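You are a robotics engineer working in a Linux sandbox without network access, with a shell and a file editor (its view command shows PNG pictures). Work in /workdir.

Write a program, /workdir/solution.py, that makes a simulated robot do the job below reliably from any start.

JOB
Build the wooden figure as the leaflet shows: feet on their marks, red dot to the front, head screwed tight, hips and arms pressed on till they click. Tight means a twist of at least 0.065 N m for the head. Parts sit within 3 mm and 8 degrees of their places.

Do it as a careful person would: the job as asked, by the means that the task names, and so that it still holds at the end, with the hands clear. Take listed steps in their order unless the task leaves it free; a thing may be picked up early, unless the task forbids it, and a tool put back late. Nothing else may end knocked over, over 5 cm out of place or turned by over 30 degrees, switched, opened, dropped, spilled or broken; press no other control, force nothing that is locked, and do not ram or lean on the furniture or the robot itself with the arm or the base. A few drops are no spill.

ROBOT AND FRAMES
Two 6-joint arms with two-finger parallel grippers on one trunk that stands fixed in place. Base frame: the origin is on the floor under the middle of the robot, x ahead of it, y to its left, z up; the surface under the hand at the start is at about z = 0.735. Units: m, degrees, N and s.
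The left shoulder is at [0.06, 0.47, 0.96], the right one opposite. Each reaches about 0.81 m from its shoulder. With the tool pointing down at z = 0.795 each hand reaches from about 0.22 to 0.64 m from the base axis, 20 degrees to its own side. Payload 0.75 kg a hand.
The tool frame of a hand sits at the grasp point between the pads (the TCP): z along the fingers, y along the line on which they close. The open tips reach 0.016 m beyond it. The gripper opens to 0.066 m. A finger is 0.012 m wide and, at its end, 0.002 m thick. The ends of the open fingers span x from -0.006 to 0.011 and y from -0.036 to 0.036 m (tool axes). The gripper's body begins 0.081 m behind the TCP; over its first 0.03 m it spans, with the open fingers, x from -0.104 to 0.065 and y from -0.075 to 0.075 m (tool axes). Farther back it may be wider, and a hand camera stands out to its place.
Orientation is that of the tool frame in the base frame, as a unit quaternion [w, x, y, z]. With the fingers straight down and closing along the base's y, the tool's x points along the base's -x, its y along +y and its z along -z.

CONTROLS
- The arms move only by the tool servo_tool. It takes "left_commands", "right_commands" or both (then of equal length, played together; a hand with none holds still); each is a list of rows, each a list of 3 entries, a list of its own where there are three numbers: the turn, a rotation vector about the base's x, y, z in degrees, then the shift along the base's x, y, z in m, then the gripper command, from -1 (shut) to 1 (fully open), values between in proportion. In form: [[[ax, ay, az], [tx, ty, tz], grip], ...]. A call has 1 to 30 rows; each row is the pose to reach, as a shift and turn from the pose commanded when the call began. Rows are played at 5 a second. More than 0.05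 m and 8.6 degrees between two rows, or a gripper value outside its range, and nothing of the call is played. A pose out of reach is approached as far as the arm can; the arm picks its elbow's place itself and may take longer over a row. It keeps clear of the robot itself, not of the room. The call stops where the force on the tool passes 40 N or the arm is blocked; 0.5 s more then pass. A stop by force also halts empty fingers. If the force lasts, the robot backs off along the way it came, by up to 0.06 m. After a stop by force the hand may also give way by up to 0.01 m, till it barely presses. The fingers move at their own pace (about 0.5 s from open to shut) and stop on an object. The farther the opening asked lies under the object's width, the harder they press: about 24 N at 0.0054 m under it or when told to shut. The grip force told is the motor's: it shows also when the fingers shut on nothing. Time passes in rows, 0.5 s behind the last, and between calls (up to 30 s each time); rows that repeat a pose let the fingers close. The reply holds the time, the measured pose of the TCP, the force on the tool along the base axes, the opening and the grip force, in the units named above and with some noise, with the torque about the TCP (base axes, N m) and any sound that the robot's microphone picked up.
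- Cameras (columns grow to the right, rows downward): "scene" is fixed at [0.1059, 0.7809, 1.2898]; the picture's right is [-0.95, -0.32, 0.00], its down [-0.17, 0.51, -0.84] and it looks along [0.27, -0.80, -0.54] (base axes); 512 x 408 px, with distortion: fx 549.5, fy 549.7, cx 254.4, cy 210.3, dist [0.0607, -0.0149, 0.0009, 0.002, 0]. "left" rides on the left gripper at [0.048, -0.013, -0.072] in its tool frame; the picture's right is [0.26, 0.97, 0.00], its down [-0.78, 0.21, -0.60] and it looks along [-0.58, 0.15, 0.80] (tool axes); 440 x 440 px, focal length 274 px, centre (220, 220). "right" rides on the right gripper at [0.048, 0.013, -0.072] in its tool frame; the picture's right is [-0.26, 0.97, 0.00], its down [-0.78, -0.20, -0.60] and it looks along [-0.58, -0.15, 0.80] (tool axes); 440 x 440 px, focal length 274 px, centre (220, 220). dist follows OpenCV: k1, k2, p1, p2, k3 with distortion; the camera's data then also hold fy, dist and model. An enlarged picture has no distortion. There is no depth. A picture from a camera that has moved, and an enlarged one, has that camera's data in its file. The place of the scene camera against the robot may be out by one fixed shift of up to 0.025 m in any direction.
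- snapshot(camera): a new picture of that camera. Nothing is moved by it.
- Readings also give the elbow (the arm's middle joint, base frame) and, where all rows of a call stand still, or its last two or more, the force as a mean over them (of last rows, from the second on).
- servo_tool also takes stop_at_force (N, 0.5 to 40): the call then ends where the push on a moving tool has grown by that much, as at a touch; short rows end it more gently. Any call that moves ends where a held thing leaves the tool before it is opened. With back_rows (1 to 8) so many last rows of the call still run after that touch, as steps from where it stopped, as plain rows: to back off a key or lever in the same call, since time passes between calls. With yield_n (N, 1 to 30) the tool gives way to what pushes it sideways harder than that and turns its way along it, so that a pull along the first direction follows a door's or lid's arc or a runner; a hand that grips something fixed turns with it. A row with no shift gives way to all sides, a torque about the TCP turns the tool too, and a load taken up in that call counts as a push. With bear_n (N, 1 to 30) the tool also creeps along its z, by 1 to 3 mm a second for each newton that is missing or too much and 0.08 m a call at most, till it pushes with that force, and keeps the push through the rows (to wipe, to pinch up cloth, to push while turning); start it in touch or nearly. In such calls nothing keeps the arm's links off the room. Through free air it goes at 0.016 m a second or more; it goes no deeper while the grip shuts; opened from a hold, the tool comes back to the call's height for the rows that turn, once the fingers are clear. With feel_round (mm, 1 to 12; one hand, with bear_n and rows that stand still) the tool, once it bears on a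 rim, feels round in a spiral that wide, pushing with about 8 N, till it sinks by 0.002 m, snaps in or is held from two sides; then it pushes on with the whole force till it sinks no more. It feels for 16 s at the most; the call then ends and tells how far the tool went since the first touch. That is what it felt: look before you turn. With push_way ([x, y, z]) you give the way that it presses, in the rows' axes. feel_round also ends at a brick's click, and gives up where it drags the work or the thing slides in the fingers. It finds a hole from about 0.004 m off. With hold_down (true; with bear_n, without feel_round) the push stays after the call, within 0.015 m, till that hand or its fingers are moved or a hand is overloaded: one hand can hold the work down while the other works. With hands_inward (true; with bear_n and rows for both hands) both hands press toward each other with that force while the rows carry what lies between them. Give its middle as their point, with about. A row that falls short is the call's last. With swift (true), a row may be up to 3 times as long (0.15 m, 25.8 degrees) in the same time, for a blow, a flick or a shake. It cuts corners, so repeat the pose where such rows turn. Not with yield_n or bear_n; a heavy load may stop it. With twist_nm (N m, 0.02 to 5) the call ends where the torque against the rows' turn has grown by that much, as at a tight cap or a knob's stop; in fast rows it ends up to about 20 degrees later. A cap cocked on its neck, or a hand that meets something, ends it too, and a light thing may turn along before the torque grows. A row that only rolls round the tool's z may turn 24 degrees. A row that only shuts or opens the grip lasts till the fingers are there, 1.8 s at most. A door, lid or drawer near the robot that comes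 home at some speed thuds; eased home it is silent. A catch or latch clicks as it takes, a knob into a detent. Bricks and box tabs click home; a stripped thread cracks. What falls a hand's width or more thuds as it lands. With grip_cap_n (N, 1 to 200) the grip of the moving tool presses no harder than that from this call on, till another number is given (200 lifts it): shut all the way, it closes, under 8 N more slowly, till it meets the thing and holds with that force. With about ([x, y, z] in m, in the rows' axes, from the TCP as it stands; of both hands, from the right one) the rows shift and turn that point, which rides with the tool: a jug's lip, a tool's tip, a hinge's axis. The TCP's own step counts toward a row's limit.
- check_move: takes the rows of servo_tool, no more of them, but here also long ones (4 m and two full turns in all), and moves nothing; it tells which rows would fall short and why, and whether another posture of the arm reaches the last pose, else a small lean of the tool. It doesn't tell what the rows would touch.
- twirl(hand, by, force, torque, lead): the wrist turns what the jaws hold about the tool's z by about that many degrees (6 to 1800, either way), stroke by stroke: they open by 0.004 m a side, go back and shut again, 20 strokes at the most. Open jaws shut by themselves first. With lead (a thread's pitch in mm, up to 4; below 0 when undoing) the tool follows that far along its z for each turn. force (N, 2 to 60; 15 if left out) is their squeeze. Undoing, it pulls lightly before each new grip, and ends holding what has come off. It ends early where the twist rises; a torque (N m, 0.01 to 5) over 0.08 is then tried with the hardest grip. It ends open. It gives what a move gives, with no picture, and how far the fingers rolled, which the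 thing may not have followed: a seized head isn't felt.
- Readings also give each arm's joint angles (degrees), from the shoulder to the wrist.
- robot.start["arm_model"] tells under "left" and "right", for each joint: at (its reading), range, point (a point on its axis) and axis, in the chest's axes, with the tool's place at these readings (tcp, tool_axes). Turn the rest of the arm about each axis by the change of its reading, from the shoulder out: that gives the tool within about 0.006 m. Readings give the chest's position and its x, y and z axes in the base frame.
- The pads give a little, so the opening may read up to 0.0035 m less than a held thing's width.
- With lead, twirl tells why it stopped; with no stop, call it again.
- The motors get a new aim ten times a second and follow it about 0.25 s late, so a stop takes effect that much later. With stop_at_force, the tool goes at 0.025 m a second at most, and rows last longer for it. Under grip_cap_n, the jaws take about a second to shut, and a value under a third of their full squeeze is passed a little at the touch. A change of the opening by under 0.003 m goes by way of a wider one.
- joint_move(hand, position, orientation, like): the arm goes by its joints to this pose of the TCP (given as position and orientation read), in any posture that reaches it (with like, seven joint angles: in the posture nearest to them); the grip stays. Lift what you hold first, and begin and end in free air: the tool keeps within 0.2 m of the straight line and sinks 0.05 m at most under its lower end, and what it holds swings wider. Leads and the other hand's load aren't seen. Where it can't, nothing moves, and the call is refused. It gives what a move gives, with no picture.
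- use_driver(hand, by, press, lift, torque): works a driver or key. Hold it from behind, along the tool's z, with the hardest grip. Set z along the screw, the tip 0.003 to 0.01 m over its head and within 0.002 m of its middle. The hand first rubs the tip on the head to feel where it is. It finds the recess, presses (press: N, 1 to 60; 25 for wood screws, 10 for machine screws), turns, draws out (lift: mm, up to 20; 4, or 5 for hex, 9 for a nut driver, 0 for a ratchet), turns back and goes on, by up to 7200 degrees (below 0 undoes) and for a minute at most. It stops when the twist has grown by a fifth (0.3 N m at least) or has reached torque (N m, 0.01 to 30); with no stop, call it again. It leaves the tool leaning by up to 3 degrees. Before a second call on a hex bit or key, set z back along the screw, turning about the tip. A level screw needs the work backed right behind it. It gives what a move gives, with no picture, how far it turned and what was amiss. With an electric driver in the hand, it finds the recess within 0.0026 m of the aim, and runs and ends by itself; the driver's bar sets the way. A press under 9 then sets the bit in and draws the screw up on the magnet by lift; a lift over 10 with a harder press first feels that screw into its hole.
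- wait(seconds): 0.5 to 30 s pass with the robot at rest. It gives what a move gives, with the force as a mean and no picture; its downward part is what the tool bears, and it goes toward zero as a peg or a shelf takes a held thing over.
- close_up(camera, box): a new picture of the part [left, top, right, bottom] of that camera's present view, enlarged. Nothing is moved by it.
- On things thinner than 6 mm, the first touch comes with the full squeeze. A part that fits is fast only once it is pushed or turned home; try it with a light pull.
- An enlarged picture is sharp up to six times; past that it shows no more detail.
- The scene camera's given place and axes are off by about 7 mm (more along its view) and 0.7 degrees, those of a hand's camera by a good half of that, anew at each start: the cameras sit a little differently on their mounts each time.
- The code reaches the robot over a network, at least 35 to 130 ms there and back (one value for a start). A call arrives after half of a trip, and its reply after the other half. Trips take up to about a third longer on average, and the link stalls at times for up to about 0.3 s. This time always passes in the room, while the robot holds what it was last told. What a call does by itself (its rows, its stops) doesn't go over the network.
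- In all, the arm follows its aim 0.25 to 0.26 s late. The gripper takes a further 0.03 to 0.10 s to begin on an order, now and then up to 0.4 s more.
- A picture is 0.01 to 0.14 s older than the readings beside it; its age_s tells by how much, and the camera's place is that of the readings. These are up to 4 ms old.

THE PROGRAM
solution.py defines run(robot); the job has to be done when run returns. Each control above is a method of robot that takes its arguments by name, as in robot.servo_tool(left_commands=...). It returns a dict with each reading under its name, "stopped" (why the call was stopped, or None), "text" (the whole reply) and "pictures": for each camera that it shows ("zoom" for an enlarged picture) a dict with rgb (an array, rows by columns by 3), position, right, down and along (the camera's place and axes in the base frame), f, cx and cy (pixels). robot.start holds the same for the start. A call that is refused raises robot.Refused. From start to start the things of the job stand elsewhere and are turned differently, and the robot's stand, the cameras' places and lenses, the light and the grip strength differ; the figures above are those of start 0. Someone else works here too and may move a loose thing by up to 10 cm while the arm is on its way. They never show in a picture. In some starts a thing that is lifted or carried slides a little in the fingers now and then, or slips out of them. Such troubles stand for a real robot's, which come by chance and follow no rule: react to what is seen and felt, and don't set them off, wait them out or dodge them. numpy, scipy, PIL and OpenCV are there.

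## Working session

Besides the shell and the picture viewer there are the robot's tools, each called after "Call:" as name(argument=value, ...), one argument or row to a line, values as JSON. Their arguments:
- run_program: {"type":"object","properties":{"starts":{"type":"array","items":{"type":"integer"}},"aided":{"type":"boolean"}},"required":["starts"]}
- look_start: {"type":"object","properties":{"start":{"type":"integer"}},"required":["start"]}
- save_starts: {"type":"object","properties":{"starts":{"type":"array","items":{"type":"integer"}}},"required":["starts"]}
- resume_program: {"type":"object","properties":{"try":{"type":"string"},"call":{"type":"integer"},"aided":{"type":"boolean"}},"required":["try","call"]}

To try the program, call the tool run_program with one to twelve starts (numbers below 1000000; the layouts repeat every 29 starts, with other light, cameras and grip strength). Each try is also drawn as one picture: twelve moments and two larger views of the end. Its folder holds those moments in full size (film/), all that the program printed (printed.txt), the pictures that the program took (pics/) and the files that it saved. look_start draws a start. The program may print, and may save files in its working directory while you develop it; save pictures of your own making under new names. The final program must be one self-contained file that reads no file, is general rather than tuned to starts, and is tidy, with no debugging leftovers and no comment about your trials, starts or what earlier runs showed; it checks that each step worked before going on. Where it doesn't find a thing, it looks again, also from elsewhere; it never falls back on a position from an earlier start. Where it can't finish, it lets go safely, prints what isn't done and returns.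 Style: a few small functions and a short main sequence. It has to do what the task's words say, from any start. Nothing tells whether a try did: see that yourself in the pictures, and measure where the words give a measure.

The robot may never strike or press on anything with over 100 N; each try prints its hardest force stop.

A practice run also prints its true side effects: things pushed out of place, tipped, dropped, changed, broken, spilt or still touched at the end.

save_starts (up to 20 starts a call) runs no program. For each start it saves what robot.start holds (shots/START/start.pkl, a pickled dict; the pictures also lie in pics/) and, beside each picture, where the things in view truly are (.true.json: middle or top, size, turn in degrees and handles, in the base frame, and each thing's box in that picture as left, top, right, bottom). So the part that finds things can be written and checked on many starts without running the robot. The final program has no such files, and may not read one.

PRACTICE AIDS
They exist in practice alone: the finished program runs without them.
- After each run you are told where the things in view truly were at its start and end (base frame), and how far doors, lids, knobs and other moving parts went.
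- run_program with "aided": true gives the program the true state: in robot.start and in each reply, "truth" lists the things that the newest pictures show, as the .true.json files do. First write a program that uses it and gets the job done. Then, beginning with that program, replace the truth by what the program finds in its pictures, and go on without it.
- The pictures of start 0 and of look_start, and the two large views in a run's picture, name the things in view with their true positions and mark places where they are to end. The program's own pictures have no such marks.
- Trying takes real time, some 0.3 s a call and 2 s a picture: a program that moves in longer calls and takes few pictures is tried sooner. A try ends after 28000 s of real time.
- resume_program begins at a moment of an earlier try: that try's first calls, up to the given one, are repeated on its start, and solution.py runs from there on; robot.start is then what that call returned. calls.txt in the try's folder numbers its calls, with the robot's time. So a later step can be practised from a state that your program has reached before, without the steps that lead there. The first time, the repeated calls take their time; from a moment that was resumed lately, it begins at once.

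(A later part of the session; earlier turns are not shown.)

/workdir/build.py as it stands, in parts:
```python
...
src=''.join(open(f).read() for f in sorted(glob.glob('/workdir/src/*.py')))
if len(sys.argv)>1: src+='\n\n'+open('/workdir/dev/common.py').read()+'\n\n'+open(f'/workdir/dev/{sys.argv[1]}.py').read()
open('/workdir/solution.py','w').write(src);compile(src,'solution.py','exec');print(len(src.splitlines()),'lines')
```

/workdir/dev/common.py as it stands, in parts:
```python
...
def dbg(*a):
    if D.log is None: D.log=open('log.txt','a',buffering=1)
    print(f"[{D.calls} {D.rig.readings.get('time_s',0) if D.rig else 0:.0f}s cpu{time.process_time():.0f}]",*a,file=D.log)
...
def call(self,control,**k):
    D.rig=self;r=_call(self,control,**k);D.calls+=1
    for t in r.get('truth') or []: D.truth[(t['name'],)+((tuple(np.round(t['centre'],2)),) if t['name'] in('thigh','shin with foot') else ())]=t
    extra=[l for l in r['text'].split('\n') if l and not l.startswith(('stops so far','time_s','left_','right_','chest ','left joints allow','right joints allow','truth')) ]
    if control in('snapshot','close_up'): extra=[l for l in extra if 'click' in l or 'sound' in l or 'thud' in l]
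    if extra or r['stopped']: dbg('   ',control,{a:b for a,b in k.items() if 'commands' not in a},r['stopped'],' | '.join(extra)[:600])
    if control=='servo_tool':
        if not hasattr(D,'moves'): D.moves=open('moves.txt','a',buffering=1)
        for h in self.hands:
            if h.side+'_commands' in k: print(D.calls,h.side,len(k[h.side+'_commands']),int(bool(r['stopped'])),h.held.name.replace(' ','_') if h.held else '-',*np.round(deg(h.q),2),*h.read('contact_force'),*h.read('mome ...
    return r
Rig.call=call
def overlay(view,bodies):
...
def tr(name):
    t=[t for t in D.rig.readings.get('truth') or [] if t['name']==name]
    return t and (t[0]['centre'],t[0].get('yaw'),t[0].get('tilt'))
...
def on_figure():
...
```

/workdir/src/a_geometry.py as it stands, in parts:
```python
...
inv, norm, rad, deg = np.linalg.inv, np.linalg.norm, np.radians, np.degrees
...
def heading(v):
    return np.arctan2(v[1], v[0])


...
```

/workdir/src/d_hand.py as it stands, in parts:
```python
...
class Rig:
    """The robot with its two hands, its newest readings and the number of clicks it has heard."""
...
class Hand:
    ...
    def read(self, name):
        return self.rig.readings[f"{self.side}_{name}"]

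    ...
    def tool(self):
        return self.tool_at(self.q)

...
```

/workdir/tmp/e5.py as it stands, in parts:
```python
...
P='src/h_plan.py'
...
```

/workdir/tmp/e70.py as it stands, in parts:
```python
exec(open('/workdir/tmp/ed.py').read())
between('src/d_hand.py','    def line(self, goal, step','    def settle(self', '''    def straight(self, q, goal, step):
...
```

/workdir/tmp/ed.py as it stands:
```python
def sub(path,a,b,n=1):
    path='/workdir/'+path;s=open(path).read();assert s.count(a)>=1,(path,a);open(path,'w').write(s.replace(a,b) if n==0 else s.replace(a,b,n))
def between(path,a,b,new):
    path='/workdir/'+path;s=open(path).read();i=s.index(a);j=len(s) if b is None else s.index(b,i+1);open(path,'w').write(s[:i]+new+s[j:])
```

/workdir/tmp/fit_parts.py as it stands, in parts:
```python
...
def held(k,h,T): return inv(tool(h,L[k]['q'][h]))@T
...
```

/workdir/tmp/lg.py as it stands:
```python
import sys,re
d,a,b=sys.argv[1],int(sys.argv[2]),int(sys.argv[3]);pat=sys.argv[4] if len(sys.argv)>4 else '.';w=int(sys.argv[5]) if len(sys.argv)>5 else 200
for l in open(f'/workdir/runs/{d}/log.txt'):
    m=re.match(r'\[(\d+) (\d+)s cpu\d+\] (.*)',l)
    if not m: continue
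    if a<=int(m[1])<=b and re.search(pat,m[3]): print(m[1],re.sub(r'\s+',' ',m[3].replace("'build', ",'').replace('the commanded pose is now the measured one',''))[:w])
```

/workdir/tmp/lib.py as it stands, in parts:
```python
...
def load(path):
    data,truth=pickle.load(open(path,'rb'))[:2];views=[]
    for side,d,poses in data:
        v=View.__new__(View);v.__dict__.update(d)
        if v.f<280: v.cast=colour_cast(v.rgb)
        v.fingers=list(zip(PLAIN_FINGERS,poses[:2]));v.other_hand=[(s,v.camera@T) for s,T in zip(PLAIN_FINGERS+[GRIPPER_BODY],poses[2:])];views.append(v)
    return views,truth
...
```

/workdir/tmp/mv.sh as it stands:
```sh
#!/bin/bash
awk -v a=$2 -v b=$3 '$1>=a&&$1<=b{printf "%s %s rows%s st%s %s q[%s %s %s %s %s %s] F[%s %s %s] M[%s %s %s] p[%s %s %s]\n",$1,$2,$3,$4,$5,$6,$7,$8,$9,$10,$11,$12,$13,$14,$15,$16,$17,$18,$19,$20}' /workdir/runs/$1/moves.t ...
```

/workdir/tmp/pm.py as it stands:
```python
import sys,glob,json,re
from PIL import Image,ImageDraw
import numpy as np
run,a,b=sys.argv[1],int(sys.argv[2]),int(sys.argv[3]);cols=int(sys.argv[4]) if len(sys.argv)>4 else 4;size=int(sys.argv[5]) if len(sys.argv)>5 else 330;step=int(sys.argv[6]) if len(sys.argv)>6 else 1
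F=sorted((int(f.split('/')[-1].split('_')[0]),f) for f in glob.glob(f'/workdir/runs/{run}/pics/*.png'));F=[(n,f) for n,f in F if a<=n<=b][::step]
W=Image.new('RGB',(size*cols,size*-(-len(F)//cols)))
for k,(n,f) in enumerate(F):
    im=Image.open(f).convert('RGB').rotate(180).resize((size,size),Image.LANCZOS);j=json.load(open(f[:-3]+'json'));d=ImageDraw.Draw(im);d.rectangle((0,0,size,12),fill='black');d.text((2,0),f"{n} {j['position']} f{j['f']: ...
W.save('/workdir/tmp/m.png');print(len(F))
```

```bash
cd /workdir && python3 - <<'EOF'
import pickle,glob
for p in ['runs/030_start47/ck_0382_clear.pkl','runs/030_start44/ck_0945_clear.pkl','runs/030_start54/ck_0196_clear.pkl']:
    r=pickle.load(open(p,'rb'))['readings'];print(p,r['left_grip_width'],r['right_grip_width'])
EOF
python3 tmp/lg.py 030_start47 400 470 'best_of|TROUBLE|grasp|refind' 170 | head; python3 tmp/lg.py 030_start44 925 1100 'best_of|TROUBLE|grasp|refind' 170 | head -20; bash tmp/mv.sh 030_start47 375 384;  bash tmp/mv.sh 030_start44 938 947; python3 tmp/lg.py 030_start44 0 60 . 250 | head; cat src/f_calibrate.py
```

```text
runs/030_start47/ck_0382_clear.pkl 0.0281 0.0436
runs/030_start44/ck_0945_clear.pkl 0.0206 0.0329
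runs/030_start54/ck_0196_clear.pkl 0.066 0.0124
929 refind head 0.68 [ 0.01 -0.02 -0.11 -0.25 -0.05 -0.39]
929 best_of head left score 3.60 at [ 0.37 -0.04 0.75] lean 0->0 goal [0.38 0.1 0.96]
936 refind head 0.8 [ 0.02 -0.01 -0.14 -0.19 -4.29 0.36]
939 refind head 0.78 [ 0.01 -0.02 0.09 0.05 -0.09 0.2 ]
945 TROUBLE the fingers did not get hold of the head ['carry_out', 'fetch', 'pick', 'grasp'] TRUE base[0.373, 0.096] y-76.0 shi(-13,9,28 y2 t0) thi(14,1,84 y-50 t0) shi(13,9,
1011 best_of head left score 3.18 at [ 0.37 -0.04 0.75] lean 0->0 goal [0.38 0.1 0.96]
1019 refind head 0.85 [ 0. 0. 0.11 0.54 -1.06 0.16]
1022 refind head 0.74 [0.02 0.01 0.3 0.12 0.24 0.09]
1028 grasp head width 23.5/25.7 hold err [-0.63 0.46 0.02 2.86 0. 7.8 ] skew 0
375 right rows3 st0 - q[41.0 50.56 68.19 -20.02 44.4 -110.26] F[-7.3 -7.2 2.3] M[-0.01 0.09 -0.01] p[0.54 -0.1161 0.7766]
377 right rows3 st0 - q[40.64 53.0 66.24 -20.14 43.42 -110.32] F[-8.0 -6.5 2.6] M[-0.12 0.06 -0.01] p[0.5467 -0.1146 0.7632]
378 right rows2 st0 - q[40.53 53.53 66.09 -20.3 43.09 -109.88] F[-8.0 -7.0 1.7] M[0.16 -0.09 0.03] p[0.5475 -0.1154 0.7589]
379 right rows2 st0 - q[40.52 53.55 65.95 -20.29 43.25 -110.17] F[3.7 2.7 -3.3] M[-0.04 0.03 -0.01] p[0.5478 -0.1155 0.7593]
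380 right rows2 st0 - q[40.56 53.53 65.94 -20.27 43.28 -110.27] F[8.4 6.8 -3.2] M[0.02 -0.05 -0.02] p[0.5476 -0.1151 0.7596]
381 right rows2 st0 - q[40.81 53.23 66.22 -20.44 43.24 -109.79] F[8.7 7.7 -5.9] M[0.15 -0.09 0.02] p[0.546 -0.1135 0.7613]
382 right rows4 st0 - q[40.82 53.2 66.21 -20.33 43.85 -109.84] F[5.4 4.5 0.2] M[0.14 -0.05 0.0] p[0.5447 -0.1149 0.761]
383 right rows4 st0 - q[40.82 53.16 66.21 -20.09 43.87 -109.9] F[5.7 4.6 -4.2] M[-0.1 0.0 0.01] p[0.5443 -0.1145 0.7612]
384 right rows5 st0 - q[42.26 46.24 71.19 -19.99 45.7 -109.15] F[9.0 8.3 -4.1] M[0.14 -0.09 0.01] p[0.5266 -0.1121 0.8029]
938 left rows2 st0 - q[-60.58 66.67 32.86 1.41 79.81 58.51] F[-7.2 10.7 1.5] M[-0.12 0.01 0.01] p[0.3576 -0.0478 0.7749]
940 left rows3 st0 - q[-60.61 68.77 31.62 1.52 79.42 58.44] F[-7.8 13.9 2.0] M[-0.17 -0.16 -0.01] p[0.3575 -0.0476 0.7595]
941 left rows2 st0 - q[-60.6 69.17 30.7 1.4 80.04 58.24] F[-0.8 0.7 0.4] M[0.04 0.0 -0.04] p[0.3575 -0.0481 0.76]
942 left rows2 st0 - q[-60.59 69.12 32.06 1.4 78.85 58.21] F[2.8 -4.6 -1.9] M[0.11 0.1 0.03] p[0.3567 -0.0466 0.7535]
943 left rows2 st0 - q[-60.63 68.95 32.39 1.75 78.57 58.51] F[0.4 -0.8 -2.2] M[-0.1 0.07 0.05] p[0.3574 -0.0463 0.7536]
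944 left rows2 st0 - q[-60.5 69.02 32.17 1.4 78.72 58.56] F[8.6 -15.4 -4.0] M[0.23 0.08 -0.01] p[0.3577 -0.0464 0.754]
945 left rows4 st0 - q[-60.45 68.81 32.77 1.41 78.21 58.59] F[9.3 -17.4 0.0] M[0.13 0.21 0.04] p[0.358 -0.046 0.7531]
946 left rows4 st0 - q[-60.48 68.87 32.19 1.52 78.84 58.66] F[-1.7 1.4 -3.2] M[-0.14 -0.13 0.06] p[0.3582 -0.0461 0.7554]
947 left rows5 st0 - q[-60.44 65.82 30.81 1.38 83.73 58.74] F[1.1 -1.0 -4.5] M[-0.19 -0.13 0.0] p[0.3576 -0.045 0.7943]
37 CHECKPOINT survey 37


# ---------------------------------------------------------------- finding the base and calibrating the arms on it

def plane(low, high, cell, height):
    """The places of a level grid's cells; rows run along x and columns along y."""
    x, y = np.mgrid[low[0]:high[0]:cell, low[1]:high[1]:cell]
    return np.stack([x, y, 0 * x + height], -1)


def best_match(image, places, pattern, yaws):
    """The score and the level pose at which a square pattern agrees best with an image of the places."""
    found = []
    for yaw in yaws:
        turn = cv2.getRotationMatrix2D(((len(pattern) - 1) / 2,) * 2, float(yaw), 1)
        kernel = cv2.warpAffine(pattern.astype(np.float32), turn, pattern.shape)
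        score = cv2.filter2D(image.astype(np.float32), -1, kernel, borderType=cv2.BORDER_CONSTANT)
        found.append((score.max(), placed(spin(2, rad(yaw)), places.reshape(-1, 3)[score.argmax()])))
    return max(found, key=lambda f: f[0])


def disc_candidates(view):
    """Places on the table where the picture shows something like a brown disc, best first."""
    places = plane((0.06, -0.31), (0.78, 0.41), 0.004, DISC - 0.006)
    brown = 0.4 + sample(view.classes("brown")[..., 0] - np.float32(0.4) * ~view.masked, view.pixels(places))
    r = np.hypot(*np.mgrid[-21:22, -21:22]) * 4
    inside, around = r < 54, (r > 70) & (r < 82)
    score = cv2.filter2D(brown, -1, inside / inside.sum() - 0.7 * around / around.sum())
    peaks = (score == cv2.dilate(score, np.ones((21, 21), np.uint8))) & (score > 0.35)
    return places[peaks][np.argsort(-score[peaks])[:4]] + 0.006 * UP


def marks_pose(view, centre):
    """The level pose of the base near the centre that best explains the white marks, up to a half turn."""
    pale = view.rgb.min(2).astype(np.float32)
    lines = cv2.morphologyEx(np.log(pale + 10), cv2.MORPH_TOPHAT, np.ones((9, 9), np.uint8))
    lines = np.minimum(lines, 0.6) * cv2.blur(view.classes("brown"), (13, 13))
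    places, pattern = plane(centre - 0.06, centre + 0.06, 0.001, DISC), np.zeros((71, 71), np.float32)
    marks = skin_of(SHAPES["base"][:2]).reshape(2, -1, 3) - [0, 0.0091, 0]
    cv2.polylines(pattern, np.rint(marks[..., 1::-1] * 1000 + 35).astype(np.int32), True, 1)
    pattern = cv2.GaussianBlur(pattern, (0, 0), 1.0) - cv2.GaussianBlur(pattern, (0, 0), 4.0)
    from_above = sample(cv2.GaussianBlur(lines, (0, 0), 1.5), view.pixels(places))
    return best_match(from_above, places, pattern, range(0, 180, 6))[1]


def sight_base(view, centre, built):
    """The base's pose as one picture shows it, with the information of that fit; None if it is not there."""
    marks, best = marks_pose(view, centre), (0.0, None)
    for turn in (0, np.pi):
        guess = marks @ spin(2, turn) @ shift(0, -0.0091, 0)
        for shape, reaches in ((SHAPES["base"][:4] + untraced(built), [0.005, 0.004, 0.003, 0.002]),
                               (SHAPES["base"] + built, [0.004, 0.003, 0.001, 0.0005])):
            result = fit([view], lambda x: [view.bodies([(shape, nudge(guess, x))])], [0.08] * 3 + [0.01] * 3, reaches)
            guess = nudge(guess, result.x)
        good, total = result.support[0][0]
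        if total > 80 and good / total > max(best[0], 0.6):
            best = good / total, (guess, result.information)
    return best[1]


def find_base(world, hand, expected=None):
    """Searches the hand's present view for the base; gives its pose and the information of the fit."""
    centres = [] if expected is None else [expected]
    for search in range(2):
        for centre in centres:
            sighting = sight_base(hand.look(centre + 0.035 * UP, 0.105), centre, world.built_shape())
            if sighting:
                return sighting
        centres = [] if search else disc_candidates(hand.look())


def confirm_base(world, hand):
    """Makes sure from afar that the base has not been moved; one picture tells its bearing better than its distance."""
    found = find_base(world, hand, world.base[:3, 3])
    if found:
        pose, eye = found[0], (hand.tool @ hand.mount)[:3, 3]
        pose = placed(pose, eye + (pose[:3, 3] - eye) * (world.base[2, 3] - eye[2]) / (pose[2, 3] - eye[2]))
        if norm(gap(world.base, pose)[3:5]) > 0.015 or abs(pose[:3, 0] @ world.base[:3, 1]) > 0.17:
            world.base = settled(pose)
            raise Trouble("the base has been moved")


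def calibrate_camera(hand):
    """Finds how the camera sits on the gripper from the outline of the open fingers."""
    view = hand.look()
    nominal = camera_mount(hand.side)
    result = fit([view], lambda x: [hand.gripper(inv(nudge(nominal, x)), FINGERS)], [0.008] * 3 + [0.005] * 3,
                 [0.01, 0.008, 0.006, 0.004, 0.003, 0.002, 0.001, 0.0005])
    hand.mount = nudge(nominal, result.x)
    return hand.mount, np.linalg.cholesky(result.information).T


Sighting = namedtuple("Sighting", "hand q seen weights epoch")
ERROR_SPREAD = np.r_[rad([1.5, 1.2, 1.0, 3.5, 3.0, 3.5]), [0.002] * 2, 0.0001, [0.002] * 3]


def seen_at(sighting):
    """Where a sighting puts the base, by the hand's present calibration."""
    return sighting.hand.tool_at(sighting.q) @ sighting.hand.mount @ sighting.seen


def fit_arms(hands, mounts, sightings):
    """Adjusts joint offsets, stands and camera mounts to the sightings; gives base poses and misfits."""
    epochs = sorted({s.epoch for s in sightings})
    flat = {s.epoch: level(seen_at(s)) for s in sightings}

    def adopt(x):
        for hand, (mount, _), errors in zip(hands, mounts, x[:36].reshape(2, 18)):
            known = errors[:12] * ERROR_SPREAD
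            hand.offsets, hand.mount = known[:6], nudge(mount, errors[12:] * 0.003)
            hand.stand = nudge(shift(*shoulder(hand.side)), known[6:]) @ shift(*-shoulder(hand.side))
        return {e: nudge(flat[e], np.array([0, 0, *p, 0]) * 0.01) for e, p in zip(epochs, x[36:].reshape(-1, 3))}

    def misfits(bases):
        return np.array([s.weights @ gap(bases[s.epoch], seen_at(s)) for s in sightings])

    def residuals(x):
        errors = x[:36].reshape(2, 18)
        cameras = [0.7 * weights @ e[12:] * 0.003 for (_, weights), e in zip(mounts, errors)]
        return np.r_[misfits(adopt(x)).ravel(), errors[:, :12].ravel(), np.ravel(cameras)]

    bases = adopt(least_squares(residuals, np.zeros(36 + 3 * len(epochs)), loss="soft_l1", f_scale=2, max_nfev=12).x)
    return bases[epochs[-1]], norm(misfits(bases), axis=1)


def sighting_of(hand, found, epoch):
    pose, information = found
    spread = 2 * inv(information) + np.diag(np.r_[rad([0.2] * 3), [0.0006] * 3] ** 2)
    return Sighting(hand, hand.q, inv(hand.tool @ hand.mount) @ pose, np.linalg.cholesky(inv(spread)).T, epoch)


def varied_views(world, hand, point, count):
    """Poses that see a point with the arm in postures as different as may be, in a handy order."""
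    bearings = deg(heading(point - shoulder(hand.side))) + np.array([-45, 0, 45])
    azimuth, lean, roll, distance, dip = grid(bearings, (-25, -5, 15, 32), (-65, 0, 65), (0.25, 0.32), (6, 18))
    poses = hand.aimed(point, tool_turn(azimuth, lean, roll), distance, dip)
    q, reach = hand.solve(poses)
    good = (reach > rad(10)) & (world.room([], hand).clearance(hand, q, FULL_OPENING) > 0.025)
    poses, q, chosen = poses[good], q[good] * [2, 2, 2, 1, 1.5, 0.7], []
    while len(chosen) < min(count, len(q)):
        others = q[chosen] if chosen else q.mean(0)[None]
        chosen.append(norm(q[:, None] - others, axis=2).min(1).argmax())
    return poses[sorted(chosen, key=lambda k: q[k, 5])]


def search_base(world, hands):
    """Looks over the table from one place after another till the base is seen."""
    for (x, y), hand in itertools.product(((0.4, 0.05), (0.3, 0.0), (0.5, 0.1), (0.4, 0.2), (0.4, -0.1)), hands):
        pose = hand.aimed(np.array([x, y, TABLE]), tool_turn(35 * SIDE[hand.side], 5), 0.37, 10.0)
        if hand.solve(pose)[1] > 0:
            travel(world, hand, pose, 0.02)
            found = find_base(world, hand)
            if found:
                return hand, found
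            travel_home(world, hand)
    raise Trouble("the base is nowhere to be seen")


def calibrate(world, hands):
    """Learns each arm's errors by looking at the base from many sides."""
    for hand in hands:
        hand.take_command()
    mounts = [calibrate_camera(hand) for hand in hands]
    first, found = search_base(world, hands)
    sightings = [sighting_of(first, found, 0)]
    base, _ = fit_arms(hands, mounts, sightings)
    for hand in (first, first.other):
        travel_home(world, hand.other)
        for pose in varied_views(world, hand, base[:3, 3] + 0.02 * UP, 7):
            travel(world, hand, pose, 0.02)
            found = find_base(world, hand, base[:3, 3])
            if found:
                sightings.append(sighting_of(hand, found, sightings[-1].epoch))
                base, misfits = fit_arms(hands, mounts, sightings)
                if misfits.max() > 9:
                    sightings[-1] = sightings[-1]._replace(epoch=sightings[-1].epoch + 1)
                    base, misfits = fit_arms(hands, mounts, sightings)
    if min(sum(s.hand is hand for s in sightings) for hand in hands) < 4:
        raise Trouble("the base was seen too seldom to calibrate the arms")
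    world.base = base
```

```bash
cd /workdir && cat build.py && cat > dev/base.py <<'EOF'
exec(open('/workdir/dev/full.py').read())
def carry_out(world,hands,step): dbg('AT STEP',on_figure());raise Cap
EOF
python3 - <<'EOF'
exec(open('/workdir/tmp/ed.py').read())
sub('dev/common.py',"    return r\nRig.call=call","""        for h in self.hands:
            if h.held and h.held.name=='base' and r.get('truth'): P=h.tool@h.hold;dbg('carry',f'w{h.opening*1e3:.1f} F{norm(h.read("contact_force")):.0f} est',np.round(P[:3,3]*1e3),round(deg(heading(P[:,0]))%360-180),'true',tr('figure base'))
    return r
Rig.call=call""")
EOF
cat dev/full.py > dev/base.py; echo "def carry_out(world,hands,step): dbg('AT STEP',on_figure());raise Cap" >> dev/base.py; python3 build.py base
```

```text
import glob,sys
src=''.join(open(f).read() for f in sorted(glob.glob('/workdir/src/*.py')))
if len(sys.argv)>1: src+='\n\n'+open('/workdir/dev/common.py').read()+'\n\n'+open(f'/workdir/dev/{sys.argv[1]}.py').read()
open('/workdir/solution.py','w').write(src);compile(src,'solution.py','exec');print(len(src.splitlines()),'lines')
2469 lines
```

Call:
run_program(
  starts=[129,100,71,54,44,108,46,33],
  aided=true,
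)

```text
start 129: the program ran to its end; ended at 279 s after 223 calls; force stops 0; side effects: none; picture: runs/031_start129/film.png
truly, at the start (base frame, m): figure base middle [0.542, 0.074, 0.807], turned 174.0 degrees; shin with foot middle [0.494, 0.222, 0.775], turned -26.0 degrees; thigh middle [0.349, 0.199, 0.763], turned 72.0 degrees; shin with foot middle [0.357, 0.153, 0.763], turned 176.0 degrees; thigh middle [0.538, 0.196, 0.775], turned -42.0 degrees; waist ball middle [0.662, 0.206, 0.742], turned 38.0 degrees; chest piece middle [0.412, 0.073, 0.756], turned 137.0 degrees; neck middle [0.376, -0.13, 0.74], turned 126.0 degrees; hips with spine middle [0.6, -0.054, 0.798], turned 27.0 degrees; head middle [0.529, -0.149, 0.764], turned -94.0 degrees; hanging arm middle [0.436, 0.216, 0.742], turned -173.0 degrees; waving arm middle [0.397, -0.044, 0.742], turned -126.0 degrees; leg parts board middle [0.56, 0.235, 0.751], turned -90.0 degrees; yellow t-shirt middle [0.552, 0.469, 0.761], its own corners (two of the hem, then the upper outer ends) [[0.57, 0.461, 0.736], [0.536, 0.52, 0.736], [0.514, 0.556, 0.74], [0.618, 0.396, 0.736]], the middle of its top edge [0.552, 0.584, 0.736], 24% lying open; trunk parts board middle [0.568, -0.101, 0.749], turned -94.0 degrees
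truly, at the end (base frame, m): figure base middle [0.374, 0.078, 0.807], turned -97.0 degrees; shin with foot middle [0.494, 0.222, 0.775], turned -26.0 degrees; thigh middle [0.349, 0.199, 0.763], turned 72.0 degrees; shin with foot middle [0.439, -0.065, 0.763], turned 50.0 degrees; thigh middle [0.538, 0.196, 0.775], turned -42.0 degrees; waist ball middle [0.662, 0.206, 0.742], turned 38.0 degrees; chest piece middle [0.371, 0.276, 0.756], turned -150.0 degrees; neck middle [0.376, -0.13, 0.74], turned 126.0 degrees; hips with spine middle [0.6, -0.054, 0.798], turned 27.0 degrees; head middle [0.529, -0.149, 0.764], turned -94.0 degrees; hanging arm middle [0.436, 0.216, 0.742], turned -173.0 degrees; waving arm middle [0.397, -0.044, 0.742], turned -126.0 degrees; trunk parts board middle [0.568, -0.101, 0.749], turned -94.0 degrees; leg parts board middle [0.56, 0.235, 0.751], turned -90.0 degrees; leaflet middle [0.794, 0.047, 0.868], turned -91.0 degrees
CAPPED

start 100: the program ran to its end; ended at 320 s after 227 calls; force stops 0; side effects: none; picture: runs/031_start100/film.png
truly, at the start (base frame, m): figure base middle [0.542, 0.074, 0.807], turned 174.0 degrees; shin with foot middle [0.494, 0.222, 0.775], turned -27.0 degrees; thigh middle [0.349, 0.199, 0.763], turned 72.0 degrees; shin with foot middle [0.357, 0.153, 0.763], turned 176.0 degrees; thigh middle [0.538, 0.196, 0.775], turned -42.0 degrees; waist ball middle [0.662, 0.206, 0.742], turned 38.0 degrees; chest piece middle [0.412, 0.073, 0.756], turned 137.0 degrees; neck middle [0.376, -0.13, 0.74], turned 126.0 degrees; hips with spine middle [0.6, -0.054, 0.798], turned 27.0 degrees; head middle [0.529, -0.149, 0.764], turned -94.0 degrees; hanging arm middle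 [0.436, 0.216, 0.742], turned -173.0 degrees; waving arm middle [0.397, -0.044, 0.742], turned -126.0 degrees; trunk parts board middle [0.568, -0.101, 0.749], turned -94.0 degrees; leg parts board middle [0.56, 0.235, 0.751], turned -90.0 degrees; yellow t-shirt middle [0.552, 0.469, 0.761], its own corners (two of the hem, then the upper outer ends) [[0.57, 0.461, 0.736], [0.536, 0.519, 0.736], [0.514, 0.556, 0.74], [0.619, 0.396, 0.736]], the middle of its top edge [0.552, 0.584, 0.736], 24% lying open
truly, at the end (base frame, m): figure base middle [0.373, 0.078, 0.807], turned -96.0 degrees; shin with foot middle [0.494, 0.222, 0.775], turned -27.0 degrees; thigh middle [0.349, 0.199, 0.763], turned 72.0 degrees; shin with foot middle [0.44, -0.067, 0.763], turned 54.0 degrees; thigh middle [0.538, 0.196, 0.775], turned -42.0 degrees; waist ball middle [0.662, 0.206, 0.742], turned 38.0 degrees; chest piece middle [0.37, 0.271, 0.756], turned 180.0 degrees; neck middle [0.376, -0.13, 0.74], turned 126.0 degrees; hips with spine middle [0.6, -0.054, 0.798], turned 27.0 degrees; head middle [0.529, -0.149, 0.764], turned -94.0 degrees; hanging arm middle [0.436, 0.216, 0.742], turned -173.0 degrees; waving arm middle [0.397, -0.044, 0.742], turned -126.0 degrees; trunk parts board middle [0.568, -0.101, 0.749], turned -94.0 degrees; leg parts board middle [0.56, 0.235, 0.751], turned -90.0 degrees; leaflet middle [0.794, 0.046, 0.868], turned -91.0 degrees
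CAPPED

start 71: the program ran to its end; ended at 266 s after 218 calls; force stops 0; side effects: none; picture: runs/031_start71/film.png
truly, at the start (base frame, m): figure base middle [0.542, 0.074, 0.807], turned 174.0 degrees; shin with foot middle [0.494, 0.222, 0.775], turned -27.0 degrees; thigh middle [0.349, 0.199, 0.763], turned 72.0 degrees; shin with foot middle [0.357, 0.153, 0.763], turned 176.0 degrees; thigh middle [0.538, 0.196, 0.775], turned -42.0 degrees; waist ball middle [0.662, 0.206, 0.742], turned 38.0 degrees; chest piece middle [0.412, 0.073, 0.756], turned 137.0 degrees; neck middle [0.376, -0.13, 0.74], turned 126.0 degrees; hips with spine middle [0.6, -0.054, 0.798], turned 27.0 degrees; head middle [0.529, -0.149, 0.764], turned -94.0 degrees; hanging arm middle [0.436, 0.216, 0.742], turned -173.0 degrees; waving arm middle [0.397, -0.044, 0.742], turned -126.0 degrees; trunk parts board middle [0.568, -0.101, 0.749], turned -94.0 degrees; leg parts board middle [0.56, 0.235, 0.751], turned -90.0 degrees; yellow t-shirt middle [0.552, 0.469, 0.761], its own corners (two of the hem, then the upper outer ends) [[0.57, 0.461, 0.736], [0.536, 0.519, 0.736], [0.514, 0.556, 0.74], [0.619, 0.396, 0.736]], the middle of its top edge [0.552, 0.584, 0.736], 24% lying open
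truly, at the end (base frame, m): figure base middle [0.373, 0.077, 0.807], turned -95.0 degrees; shin with foot middle [0.494, 0.222, 0.775], turned -27.0 degrees; thigh middle [0.349, 0.199, 0.763], turned 72.0 degrees; shin with foot middle [0.441, -0.064, 0.763], turned 54.0 degrees; thigh middle [0.538, 0.196, 0.775], turned -42.0 degrees; waist ball middle [0.662, 0.206, 0.742], turned 38.0 degrees; chest piece middle [0.376, 0.272, 0.756], turned -180.0 degrees; neck middle [0.376, -0.13, 0.74], turned 126.0 degrees; hips with spine middle [0.6, -0.054, 0.798], turned 27.0 degrees; head middle [0.529, -0.149, 0.764], turned -94.0 degrees; hanging arm middle [0.436, 0.216, 0.742], turned -173.0 degrees; waving arm middle [0.397, -0.044, 0.742], turned -126.0 degrees; trunk parts board middle [0.568, -0.101, 0.749], turned -94.0 degrees; leg parts board middle [0.56, 0.235, 0.751], turned -90.0 degrees; leaflet middle [0.794, 0.046, 0.868], turned -91.0 degrees
CAPPED

start 54: the program ran to its end; ended at 224 s after 174 calls; force stops 0; side effects: none; picture: runs/031_start54/film.png
truly, at the start (base frame, m): figure base middle [0.361, 0.029, 0.807], turned -1.0 degrees; shin with foot middle [0.481, 0.095, 0.763], turned -84.0 degrees; thigh middle [0.551, 0.209, 0.763], turned -17.0 degrees; shin with foot middle [0.47, 0.047, 0.763], turned 27.0 degrees; thigh middle [0.47, 0.153, 0.775], turned 60.0 degrees; waist ball middle [0.237, -0.017, 0.742], turned -94.0 degrees; chest piece middle [0.525, -0.07, 0.768], turned -36.0 degrees; neck middle [0.554, -0.215, 0.74], turned -178.0 degrees; hips with spine middle [0.359, -0.22, 0.786], turned 133.0 degrees; head middle [0.434, -0.143, 0.764], turned 46.0 degrees; hanging arm middle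 [0.314, 0.199, 0.742], turned -151.0 degrees; waving arm middle [0.302, -0.108, 0.742], turned -113.0 degrees; trunk parts board middle [0.46, -0.137, 0.749], turned -90.0 degrees; leg parts board middle [0.453, 0.195, 0.751], turned -85.0 degrees
truly, at the end (base frame, m): figure base middle [0.343, 0.05, 0.807], turned -86.0 degrees; shin with foot middle [0.481, 0.095, 0.763], turned -84.0 degrees; thigh middle [0.551, 0.209, 0.763], turned -17.0 degrees; shin with foot middle [0.47, 0.047, 0.763], turned 27.0 degrees; thigh middle [0.47, 0.153, 0.775], turned 60.0 degrees; waist ball middle [0.237, -0.017, 0.742], turned -94.0 degrees; chest piece middle [0.525, -0.07, 0.768], turned -36.0 degrees; neck middle [0.554, -0.215, 0.74], turned -178.0 degrees; hips with spine middle [0.359, -0.22, 0.786], turned 133.0 degrees; head middle [0.434, -0.143, 0.764], turned 46.0 degrees; hanging arm middle [0.314, 0.199, 0.742], turned -151.0 degrees; waving arm middle [0.302, -0.108, 0.742], turned -113.0 degrees; leg parts board middle [0.453, 0.195, 0.751], turned -85.0 degrees; trunk parts board middle [0.46, -0.137, 0.749], turned -90.0 degrees; leaflet middle [0.7, -0.005, 0.868], turned -90.0 degrees; yellow t-shirt middle [0.452, 0.419, 0.761], its own corners (two of the hem, then the upper outer ends) [[0.47, 0.411, 0.736], [0.436, 0.47, 0.736], [0.414, 0.506, 0.74], [0.518, 0.346, 0.736]], the middle of its top edge [0.452, 0.534, 0.736], 24% lying open
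CAPPED

start 44: the program ran to its end; ended at 629 s after 437 calls; force stops 0; side effects: none; picture: runs/031_start44/film.png
truly, at the start (base frame, m): figure base middle [0.433, -0.027, 0.807], turned 5.0 degrees; shin with foot middle [0.54, 0.231, 0.763], turned 5.0 degrees; thigh middle [0.55, 0.104, 0.775], turned -115.0 degrees; shin with foot middle [0.613, 0.205, 0.763], turned -70.0 degrees; thigh middle [0.597, -0.019, 0.763], turned 127.0 degrees; waist ball middle [0.652, -0.183, 0.742], turned 109.0 degrees; chest piece middle [0.584, -0.223, 0.768], turned -49.0 degrees; neck middle [0.343, -0.142, 0.74], turned 156.0 degrees; hips with spine middle [0.604, 0.031, 0.786], turned -12.0 degrees; head middle [0.506, -0.246, 0.764], turned -90.0 degrees; hanging arm middle [0.454, 0.114, 0.742], turned -171.0 degrees; waving arm middle [0.427, -0.194, 0.742], turned -127.0 degrees; leg parts board middle [0.59, 0.131, 0.751], turned -88.0 degrees; trunk parts board middle [0.56, -0.187, 0.749], turned -90.0 degrees; yellow t-shirt middle [0.552, 0.369, 0.761], its own corners (two of the hem, then the upper outer ends) [[0.57, 0.361, 0.736], [0.536, 0.419, 0.736], [0.514, 0.456, 0.74], [0.619, 0.296, 0.736]], the middle of its top edge [0.552, 0.484, 0.736], 24% lying open
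truly, at the end (base frame, m): figure base middle [0.491, -0.018, 0.807], turned 5.0 degrees; shin with foot middle [0.54, 0.231, 0.763], turned 5.0 degrees; thigh middle [0.55, 0.104, 0.775], turned -115.0 degrees; shin with foot middle [0.613, 0.205, 0.763], turned -70.0 degrees; thigh middle [0.597, -0.019, 0.763], turned 127.0 degrees; waist ball middle [0.652, -0.183, 0.742], turned 109.0 degrees; chest piece middle [0.584, -0.223, 0.768], turned -49.0 degrees; neck middle [0.343, -0.142, 0.74], turned 156.0 degrees; hips with spine middle [0.604, 0.031, 0.786], turned -12.0 degrees; head middle [0.506, -0.246, 0.764], turned -90.0 degrees; hanging arm middle [0.383, 0.249, 0.742], turned -51.0 degrees; waving arm middle [0.427, -0.194, 0.742], turned -127.0 degrees; yellow t-shirt middle [0.552, 0.369, 0.761], its own corners (two of the hem, then the upper outer ends) [[0.57, 0.361, 0.736], [0.536, 0.419, 0.736], [0.514, 0.456, 0.74], [0.619, 0.296, 0.736]], the middle of its top edge [0.552, 0.484, 0.736], 24% lying open; leg parts board middle [0.59, 0.131, 0.751], turned -88.0 degrees; leaflet middle [0.791, -0.073, 0.868], turned -91.0 degrees
Setback: the base is not where it was
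Setback: there is no free path for the left hand
Setback: there is no free path for the left hand
Setback: there is no free path for the left hand
CAPPED

start 108: the program ran to its end; ended at 304 s after 220 calls; force stops 0; side effects: none; picture: runs/031_start108/film.png
truly, at the start (base frame, m): figure base middle [0.474, 0.0, 0.807], turned -135.0 degrees; shin with foot middle [0.531, -0.151, 0.763], turned -129.0 degrees; thigh middle [0.637, 0.165, 0.763], turned 45.0 degrees; shin with foot middle [0.369, 0.039, 0.763], turned 62.0 degrees; thigh middle [0.524, -0.085, 0.763], turned -89.0 degrees; waist ball middle [0.407, -0.303, 0.742], turned -49.0 degrees; chest piece middle [0.494, -0.213, 0.756], turned -159.0 degrees; neck middle [0.58, -0.136, 0.74], turned -136.0 degrees; hips with spine middle [0.415, -0.182, 0.798], turned 37.0 degrees; head middle [0.337, -0.193, 0.764], turned 34.0 degrees; hanging arm middle [0.53, 0.154, 0.742], turned 131.0 degrees; waving arm middle [0.316, -0.054, 0.742], turned -156.0 degrees; trunk parts board middle [0.405, -0.175, 0.749], turned -135.0 degrees; leaflet middle [0.66, -0.243, 0.868], turned -135.0 degrees
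truly, at the end (base frame, m): figure base middle [0.316, -0.039, 0.807], turned -93.0 degrees; shin with foot middle [0.531, -0.151, 0.763], turned -129.0 degrees; thigh middle [0.637, 0.165, 0.763], turned 45.0 degrees; shin with foot middle [0.286, -0.153, 0.763], turned -70.0 degrees; thigh middle [0.524, -0.085, 0.763], turned -89.0 degrees; waist ball middle [0.407, -0.303, 0.742], turned -49.0 degrees; chest piece middle [0.494, -0.213, 0.756], turned -159.0 degrees; neck middle [0.58, -0.136, 0.74], turned -136.0 degrees; hips with spine middle [0.415, -0.182, 0.798], turned 37.0 degrees; head middle [0.337, -0.193, 0.764], turned 34.0 degrees; hanging arm middle [0.53, 0.154, 0.742], turned 131.0 degrees; waving arm middle [0.528, 0.213, 0.742], turned -127.0 degrees; trunk parts board middle [0.405, -0.175, 0.749], turned -135.0 degrees; leg parts board middle [0.633, 0.053, 0.751], turned -135.0 degrees; leaflet middle [0.66, -0.243, 0.868], turned -135.0 degrees
CAPPED

start 46: the program ran to its end; ended at 222 s after 173 calls; force stops 0; side effects: none; picture: runs/031_start46/film.png
truly, at the start (base frame, m): figure base middle [0.358, 0.009, 0.807], turned 5.0 degrees; shin with foot middle [0.597, 0.053, 0.763], turned 120.0 degrees; thigh middle [0.572, 0.098, 0.763], turned 162.0 degrees; shin with foot middle [0.504, 0.22, 0.775], turned 20.0 degrees; thigh middle [0.297, 0.141, 0.763], turned 121.0 degrees; waist ball middle [0.464, -0.124, 0.754], turned 27.0 degrees; chest piece middle [0.404, -0.22, 0.756], turned -170.0 degrees; neck middle [0.512, 0.028, 0.74], turned -180.0 degrees; hips with spine middle [0.588, -0.229, 0.786], turned 167.0 degrees; head middle [0.474, -0.187, 0.764], turned -90.0 degrees; hanging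 arm middle [0.379, 0.224, 0.742], turned -148.0 degrees; waving arm middle [0.352, -0.127, 0.742], turned -124.0 degrees; trunk parts board middle [0.51, -0.137, 0.749], turned -90.0 degrees; leg parts board middle [0.528, 0.224, 0.751], turned -92.0 degrees; yellow t-shirt middle [0.502, 0.419, 0.761], its own corners (two of the hem, then the upper outer ends) [[0.52, 0.411, 0.736], [0.486, 0.469, 0.736], [0.464, 0.506, 0.74], [0.569, 0.346, 0.736]], the middle of its top edge [0.502, 0.534, 0.736], 24% lying open; leaflet middle [0.748, 0.0, 0.868], turned -90.0 degrees
truly, at the end (base frame, m): figure base middle [0.357, 0.059, 0.807], turned -87.0 degrees; shin with foot middle [0.597, 0.053, 0.763], turned 120.0 degrees; thigh middle [0.572, 0.098, 0.763], turned 162.0 degrees; shin with foot middle [0.504, 0.22, 0.775], turned 20.0 degrees; thigh middle [0.297, 0.141, 0.763], turned 121.0 degrees; waist ball middle [0.464, -0.124, 0.754], turned 27.0 degrees; chest piece middle [0.404, -0.22, 0.756], turned -170.0 degrees; neck middle [0.512, 0.028, 0.74], turned -180.0 degrees; hips with spine middle [0.588, -0.229, 0.786], turned 167.0 degrees; head middle [0.474, -0.187, 0.764], turned -90.0 degrees; hanging arm middle [0.379, 0.224, 0.742], turned -148.0 degrees; waving arm middle [0.352, -0.127, 0.742], turned -124.0 degrees; leg parts board middle [0.528, 0.224, 0.751], turned -92.0 degrees; trunk parts board middle [0.51, -0.137, 0.749], turned -90.0 degrees; yellow t-shirt middle [0.502, 0.419, 0.761], its own corners (two of the hem, then the upper outer ends) [[0.52, 0.411, 0.736], [0.486, 0.469, 0.736], [0.464, 0.506, 0.74], [0.569, 0.346, 0.736]], the middle of its top edge [0.502, 0.534, 0.736], 24% lying open; leaflet middle [0.748, 0.0, 0.868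], turned -90.0 degrees
CAPPED

start 33: the program ran to its end; ended at 454 s after 319 calls; force stops 0; side effects: none; picture: runs/031_start33/film.png
truly, at the start (base frame, m): figure base middle [0.501, 0.085, 0.807], turned 88.0 degrees; shin with foot middle [0.569, 0.266, 0.743], turned 9.0 degrees; thigh middle [0.509, 0.337, 0.763], turned -115.0 degrees; shin with foot middle [0.292, 0.138, 0.763], turned 152.0 degrees; thigh middle [0.402, 0.047, 0.763], turned 162.0 degrees; waist ball middle [0.4, 0.129, 0.742], turned -10.0 degrees; chest piece middle [0.337, 0.051, 0.756], turned 81.0 degrees; neck middle [0.347, -0.161, 0.74], turned -40.0 degrees; hips with spine middle [0.511, -0.124, 0.798], turned -87.0 degrees; head middle [0.419, -0.127, 0.764], turned -170.0 degrees; hanging arm middle [0.308, 0.27, 0.742], turned -173.0 degrees; waving arm middle [0.323, -0.078, 0.742], turned -132.0 degrees; leg parts board middle [0.45, 0.231, 0.751], turned -88.0 degrees; yellow t-shirt middle [0.452, 0.469, 0.761], its own corners (two of the hem, then the upper outer ends) [[0.47, 0.461, 0.736], [0.436, 0.52, 0.736], [0.414, 0.556, 0.74], [0.518, 0.396, 0.736]], the middle of its top edge [0.452, 0.584, 0.736], 24% lying open; leaflet middle [0.689, 0.048, 0.868], turned -89.0 degrees; trunk parts board middle [0.469, -0.084, 0.749], turned -87.0 degrees
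truly, at the end (base frame, m): figure base middle [0.324, 0.048, 0.807], turned -75.0 degrees; shin with foot middle [0.569, 0.266, 0.743], turned 9.0 degrees; thigh middle [0.509, 0.337, 0.763], turned -115.0 degrees; shin with foot middle [0.292, 0.138, 0.763], turned 152.0 degrees; thigh middle [0.282, -0.069, 0.763], turned 126.0 degrees; waist ball middle [0.353, -0.09, 0.742], turned 2.0 degrees; chest piece middle [0.275, -0.15, 0.756], turned -30.0 degrees; neck middle [0.347, -0.161, 0.74], turned -40.0 degrees; hips with spine middle [0.511, -0.124, 0.798], turned -87.0 degrees; head middle [0.419, -0.127, 0.764], turned -170.0 degrees; hanging arm middle [0.308, 0.27, 0.742], turned -173.0 degrees; waving arm middle [0.323, -0.078, 0.742], turned -132.0 degrees; trunk parts board middle [0.469, -0.084, 0.749], turned -87.0 degrees; leg parts board middle [0.45, 0.231, 0.751], turned -88.0 degrees; leaflet middle [0.689, 0.048, 0.868], turned -89.0 degrees; yellow t-shirt middle [0.452, 0.469, 0.761], its own corners (two of the hem, then the upper outer ends) [[0.47, 0.461, 0.736], [0.436, 0.52, 0.736], [0.414, 0.556, 0.74], [0.518, 0.396, 0.736]], the middle of its top edge [0.452, 0.584, 0.736], 24% lying open
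Setback: the base is not where it was
CAPPED
```

```bash
cd /workdir; for s in 129 54 108; do echo == $s; python3 tmp/lg.py 031_start$s 0 999 'base|carry' 170 | grep -v find_base; done; echo; python3 tmp/lg.py 031_start44 150 999 'best_of|TROUBLE|carry|CHECK|grasp|refind|adopt' 210
```

```text
== 129
198 best_of base left score 2.14 at [0.55 0.07 0.81] lean 40->40 goal [0.38 0.08 0.76]
204 refind base 0.74 [ 0.31 -0.09 0.18 0.05 0.53 -0.39]
207 refind base 0.82 [ 0.18 -0.03 0.1 -0.06 0.26 0.18]
213 grasp base width 3.6/3.6 hold err [-0.32 -0.44 -0.26 -3.55 0. 0.12] skew 0
214 carry w3.6 F11 est [538. 79. 767.] 174 true ([0.537, 0.077, 0.819], 174.0, 1)
215 carry w3.4 F11 est [543. 76. 785.] 174 true ([0.541, 0.075, 0.837], 174.0, 1)
216 carry w3.4 F7 est [405. 71. 784.] -119 true ([0.403, 0.073, 0.836], -118.0, 2)
217 carry w3.4 F10 est [376. 76. 778.] -105 true ([0.373, 0.078, 0.83], -100.0, 0)
218 carry w3.6 F2 est [377. 77. 777.] -105 true ([0.373, 0.078, 0.828], -98.0, 1)
219 carry w3.6 F3 est [377. 78. 760.] -105 true ([0.373, 0.079, 0.812], -98.0, 0)
220 carry w3.6 F1 est [379. 77. 755.] -105 true ([0.374, 0.078, 0.807], -97.0, 0)
223 refind base 0.89 [ 0. 0.22 7.29 -2.54 -0.04 -0.7 ]
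223 AT STEP base[0.374, 0.078] y-97.0 
223 END base[0.374, 0.078] y-97.0 
== 54
152 best_of base left score 3.90 at [0.36 0.03 0.81] lean 30->30 goal [0.34 0.05 0.76]
157 refind base 0.88 [ 0.05 0.15 -0.08 0.32 -0.26 0.11]
159 refind base 0.93 [ 0.03 0.16 0.06 -0.26 0.16 -0.14]
164 grasp base width 3.2/3.6 hold err [-0.02 0.15 -0.23 0.7 0. -0.52] skew 0
165 carry w3.6 F12 est [353. 36. 771.] 0 true ([0.359, 0.035, 0.823], 1.0, 1)
166 carry w3.6 F10 est [355. 29. 785.] -1 true ([0.36, 0.03, 0.836], 1.0, 0)
167 carry w3.6 F9 est [346. 45. 782.] -77 true ([0.351, 0.046, 0.834], -73.0, 2)
168 carry w3.6 F10 est [338. 49. 775.] -90 true ([0.344, 0.05, 0.827], -87.0, 0)
169 carry w3.6 F2 est [336. 47. 761.] -90 true ([0.342, 0.048, 0.812], -87.0, 0)
170 carry w3.6 F7 est [336. 48. 759.] -90 true ([0.342, 0.05, 0.81], -87.0, 0)
171 carry w3.6 F3 est [337. 48. 756.] -90 true ([0.343, 0.05, 0.807], -86.0, 0)
174 refind base 0.85 [ 0.2 0.1 3.45 0.77 0.74 -0.12]
174 AT STEP base[0.343, 0.05] y-86.0 
174 END base[0.343, 0.05] y-86.0 
== 108
198 best_of base right score 3.47 at [ 0.48 -0. 0.81] lean 40->40 goal [ 0.32 -0.04 0.76]
202 refind base 0.86 [-0.23 0.07 -0.13 -0.13 0.19 -0.01]
205 refind base 0.92 [-0.11 0.11 -0.15 -0.04 0.14 0.09]
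211 grasp base width 3.2/3.6 hold err [ 0.12 -0.31 0.13 -1.08 0. -0.08] skew 0
212 carry w3.6 F11 est [471. -11. 765.] -136 true ([0.469, -0.006, 0.816], -137.0, 2)
213 carry w3.6 F11 est [475. -6. 784.] -136 true ([0.473, -0.001, 0.835], -137.0, 0)
214 carry w3.6 F2 est [314. -22. 806.] -90 true ([0.311, -0.021, 0.857], -92.0, 2)
215 carry w3.6 F2 est [320. -42. 776.] -90 true ([0.318, -0.039, 0.828], -93.0, 0)
216 carry w3.6 F2 est [318. -42. 760.] -90 true ([0.316, -0.04, 0.811], -93.0, 1)
217 carry w3.6 F1 est [318. -40. 756.] -90 true ([0.316, -0.039, 0.807], -93.0, 0)
220 refind base 0.92 [-0.17 -0.17 -3.38 0.66 -1.03 0.02]
220 AT STEP base[0.316, -0.039] y-93.0 
220 END base[0.316, -0.039] y-93.0 

182 adopt spots 5 missing ['shin', 'thigh', 'thigh', 'hanging arm'] odd ['head 0 vs head 0', 'waving arm 88 vs waving arm 89', 'chest 0 vs chest piece 0', 'waist 0 vs waist ball 0']
260 adopt spots 7 missing ['thigh'] odd ['head 0 vs head 0', 'waving arm 88 vs waving arm 89', 'chest 0 vs chest piece 0', 'waist 0 vs waist ball 0']
319 adopt spots 4 missing [] odd ['head 0 vs head 0', 'waving arm 88 vs waving arm 89', 'chest 0 vs chest piece 0', 'waist 0 vs waist ball 0']
319 CHECKPOINT shift 319
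319 best_of hanging arm left score 4.37 at [0.45 0.11 0.74] lean 12->12 goal [0.42 0.26 0.74]
326 refind hanging arm 0.6 [-0.02 0. 0.76 0.98 1.86 0.05]
329 refind hanging arm 0.63 [-0.02 -0. 0.13 0.13 0.22 0.05]
332 grasp hanging arm width 10.6/12.0 hold err [ 0.11 -0.14 0.08 -0.17 0. -0.03] skew 0
343 refind hanging arm 0.58 [ 0.01 -0.02 0.07 1.27 -0.88 0.08]
343 best_of base left score 2.80 at [0.48 0.01 0.81] lean 40->40 goal [0.37 0.07 0.76]
347 refind base 0.06 [ 0.02 -0.01 0.07 0.28 1.05 -0. ]
347 TROUBLE the base is not where it was ['shift_base', 'move_over', 'pick', 'grasp'] TRUE base[0.491, -0.018] y5.0 
347 CHECKPOINT clear 347
369 CHECKPOINT survey 369
420 adopt spots 3 missing ['shin', 'thigh', 'waist'] odd ['head 0 vs head 0', 'waving arm 88 vs waving arm 89', 'chest 0 vs chest piece 0']
437 adopt spots 1 missing ['thigh', 'waist'] odd ['head 0 vs head 0', 'waving arm 88 vs waving arm 89', 'chest 0 vs chest piece 0']
437 TROUBLE there is no free path for the left hand ['survey', 'visit', 'travel'] TRUE base[0.491, -0.018] y5.0 
437 CHECKPOINT clear 437
437 TROUBLE there is no free path for the left hand ['clear_hands', 'travel_home', 'travel'] TRUE base[0.491, -0.018] y5.0 
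437 CHECKPOINT clear 437
437 TROUBLE there is no free path for the left hand ['clear_hands', 'travel_home', 'travel'] TRUE base[0.491, -0.018] y5.0 
```

```bash
cd /workdir && ls runs/031_start44; python3 tmp/lg.py 031_start44 0 182 . 210 | head -20; python3 - <<'EOF'
import pickle,glob,numpy as np
np.set_printoptions(precision=3,suppress=True,linewidth=200)
for p in sorted(glob.glob('runs/03[01]_start44/ck_00*_survey.pkl'))+sorted(glob.glob('runs/031_start44/ck_0[1-4]*.pkl'))+sorted(glob.glob('runs/031_start54/ck_00*_survey.pkl')):
    s=pickle.load(open(p,'rb'));b=s['world']['base'];print(p,b[:3,3],round(np.degrees(np.arctan2(b[1,0],b[0,0]))%360-180),[(t['centre'],t['yaw']) for t in s['readings'].get('truth') or [] if t['name']=='figure base'])
    if 'ck_00' in p:
        for h in s['hands']: print('   ',h['side'],np.degrees(h['offsets']),(h['stand']@[.06,.47*(1 if h['side']=='left' else -1),.96,1])[:3])
EOF
python3 tmp/pm.py 031_start44 0 30 6 210 1
```

```text
calls.txt
ck_0040_survey.pkl
ck_0319_shift.pkl
ck_0347_clear.pkl
ck_0369_survey.pkl
ck_0437_clear.pkl
dbg
film
film.png
log.txt
moves.txt
pics
printed.txt
solution.py
survey_0142.pkl
survey_0182.pkl
survey_0260.pkl
survey_0319.pkl
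survey_0420.pkl
survey_0437.pkl
40 CHECKPOINT survey 40
142 toe_turn 175
142 toe_turn -155
142 adopt spots 9 missing ['shin', 'shin', 'thigh', 'thigh', 'hanging arm'] odd ['head 0 vs head 0', 'waving arm 88 vs waving arm 89', 'chest 0 vs chest piece 0', 'waist 0 vs waist ball 0']
182 toe_turn 0
182 toe_turn 0
182 adopt spots 5 missing ['shin', 'thigh', 'thigh', 'hanging arm'] odd ['head 0 vs head 0', 'waving arm 88 vs waving arm 89', 'chest 0 vs chest piece 0', 'waist 0 vs waist ball 0']
runs/030_start44/ck_0037_survey.pkl [ 0.441 -0.02   0.755] 5 [([0.433, -0.027, 0.807], 5.0)]
    left [ 1.481 -0.255  0.139 -1.45   0.383  2.608] [0.06  0.471 0.96 ]
    right [-3.062 -0.585 -0.41  10.131 -1.443 -1.918] [ 0.06  -0.471  0.96 ]
runs/031_start44/ck_0040_survey.pkl [0.484 0.005 0.755] 6 [([0.491, -0.018, 0.807], 5.0)]
    left [ 0.097 -0.097 -0.093 -1.491  0.405  2.522] [0.06 0.47 0.96]
    right [-1.397 -0.293 -0.613 10.212 -1.745 -1.505] [ 0.06 -0.47  0.96]
runs/031_start44/ck_0319_shift.pkl [0.484 0.005 0.755] 6 [([0.491, -0.018, 0.807], 5.0)]
runs/031_start44/ck_0347_clear.pkl [0.485 0.006 0.755] 6 [([0.491, -0.018, 0.807], 5.0)]
runs/031_start44/ck_0369_survey.pkl [ 0.487 -0.022  0.755] 4 [([0.491, -0.018, 0.807], 5.0)]
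runs/031_start44/ck_0437_clear.pkl [ 0.487 -0.022  0.755] 4 [([0.491, -0.018, 0.807], 5.0)]
runs/031_start54/ck_0037_survey.pkl [0.356 0.028 0.755] -1 [([0.361, 0.029, 0.807], -1.0)]
    left [-0.341  0.388 -0.109  1.093  1.543 -0.06 ] [0.06  0.469 0.96 ]
    right [ 0.862  0.219  0.207 -2.833  1.132  0.08 ] [ 0.06  -0.469  0.96 ]
17
```

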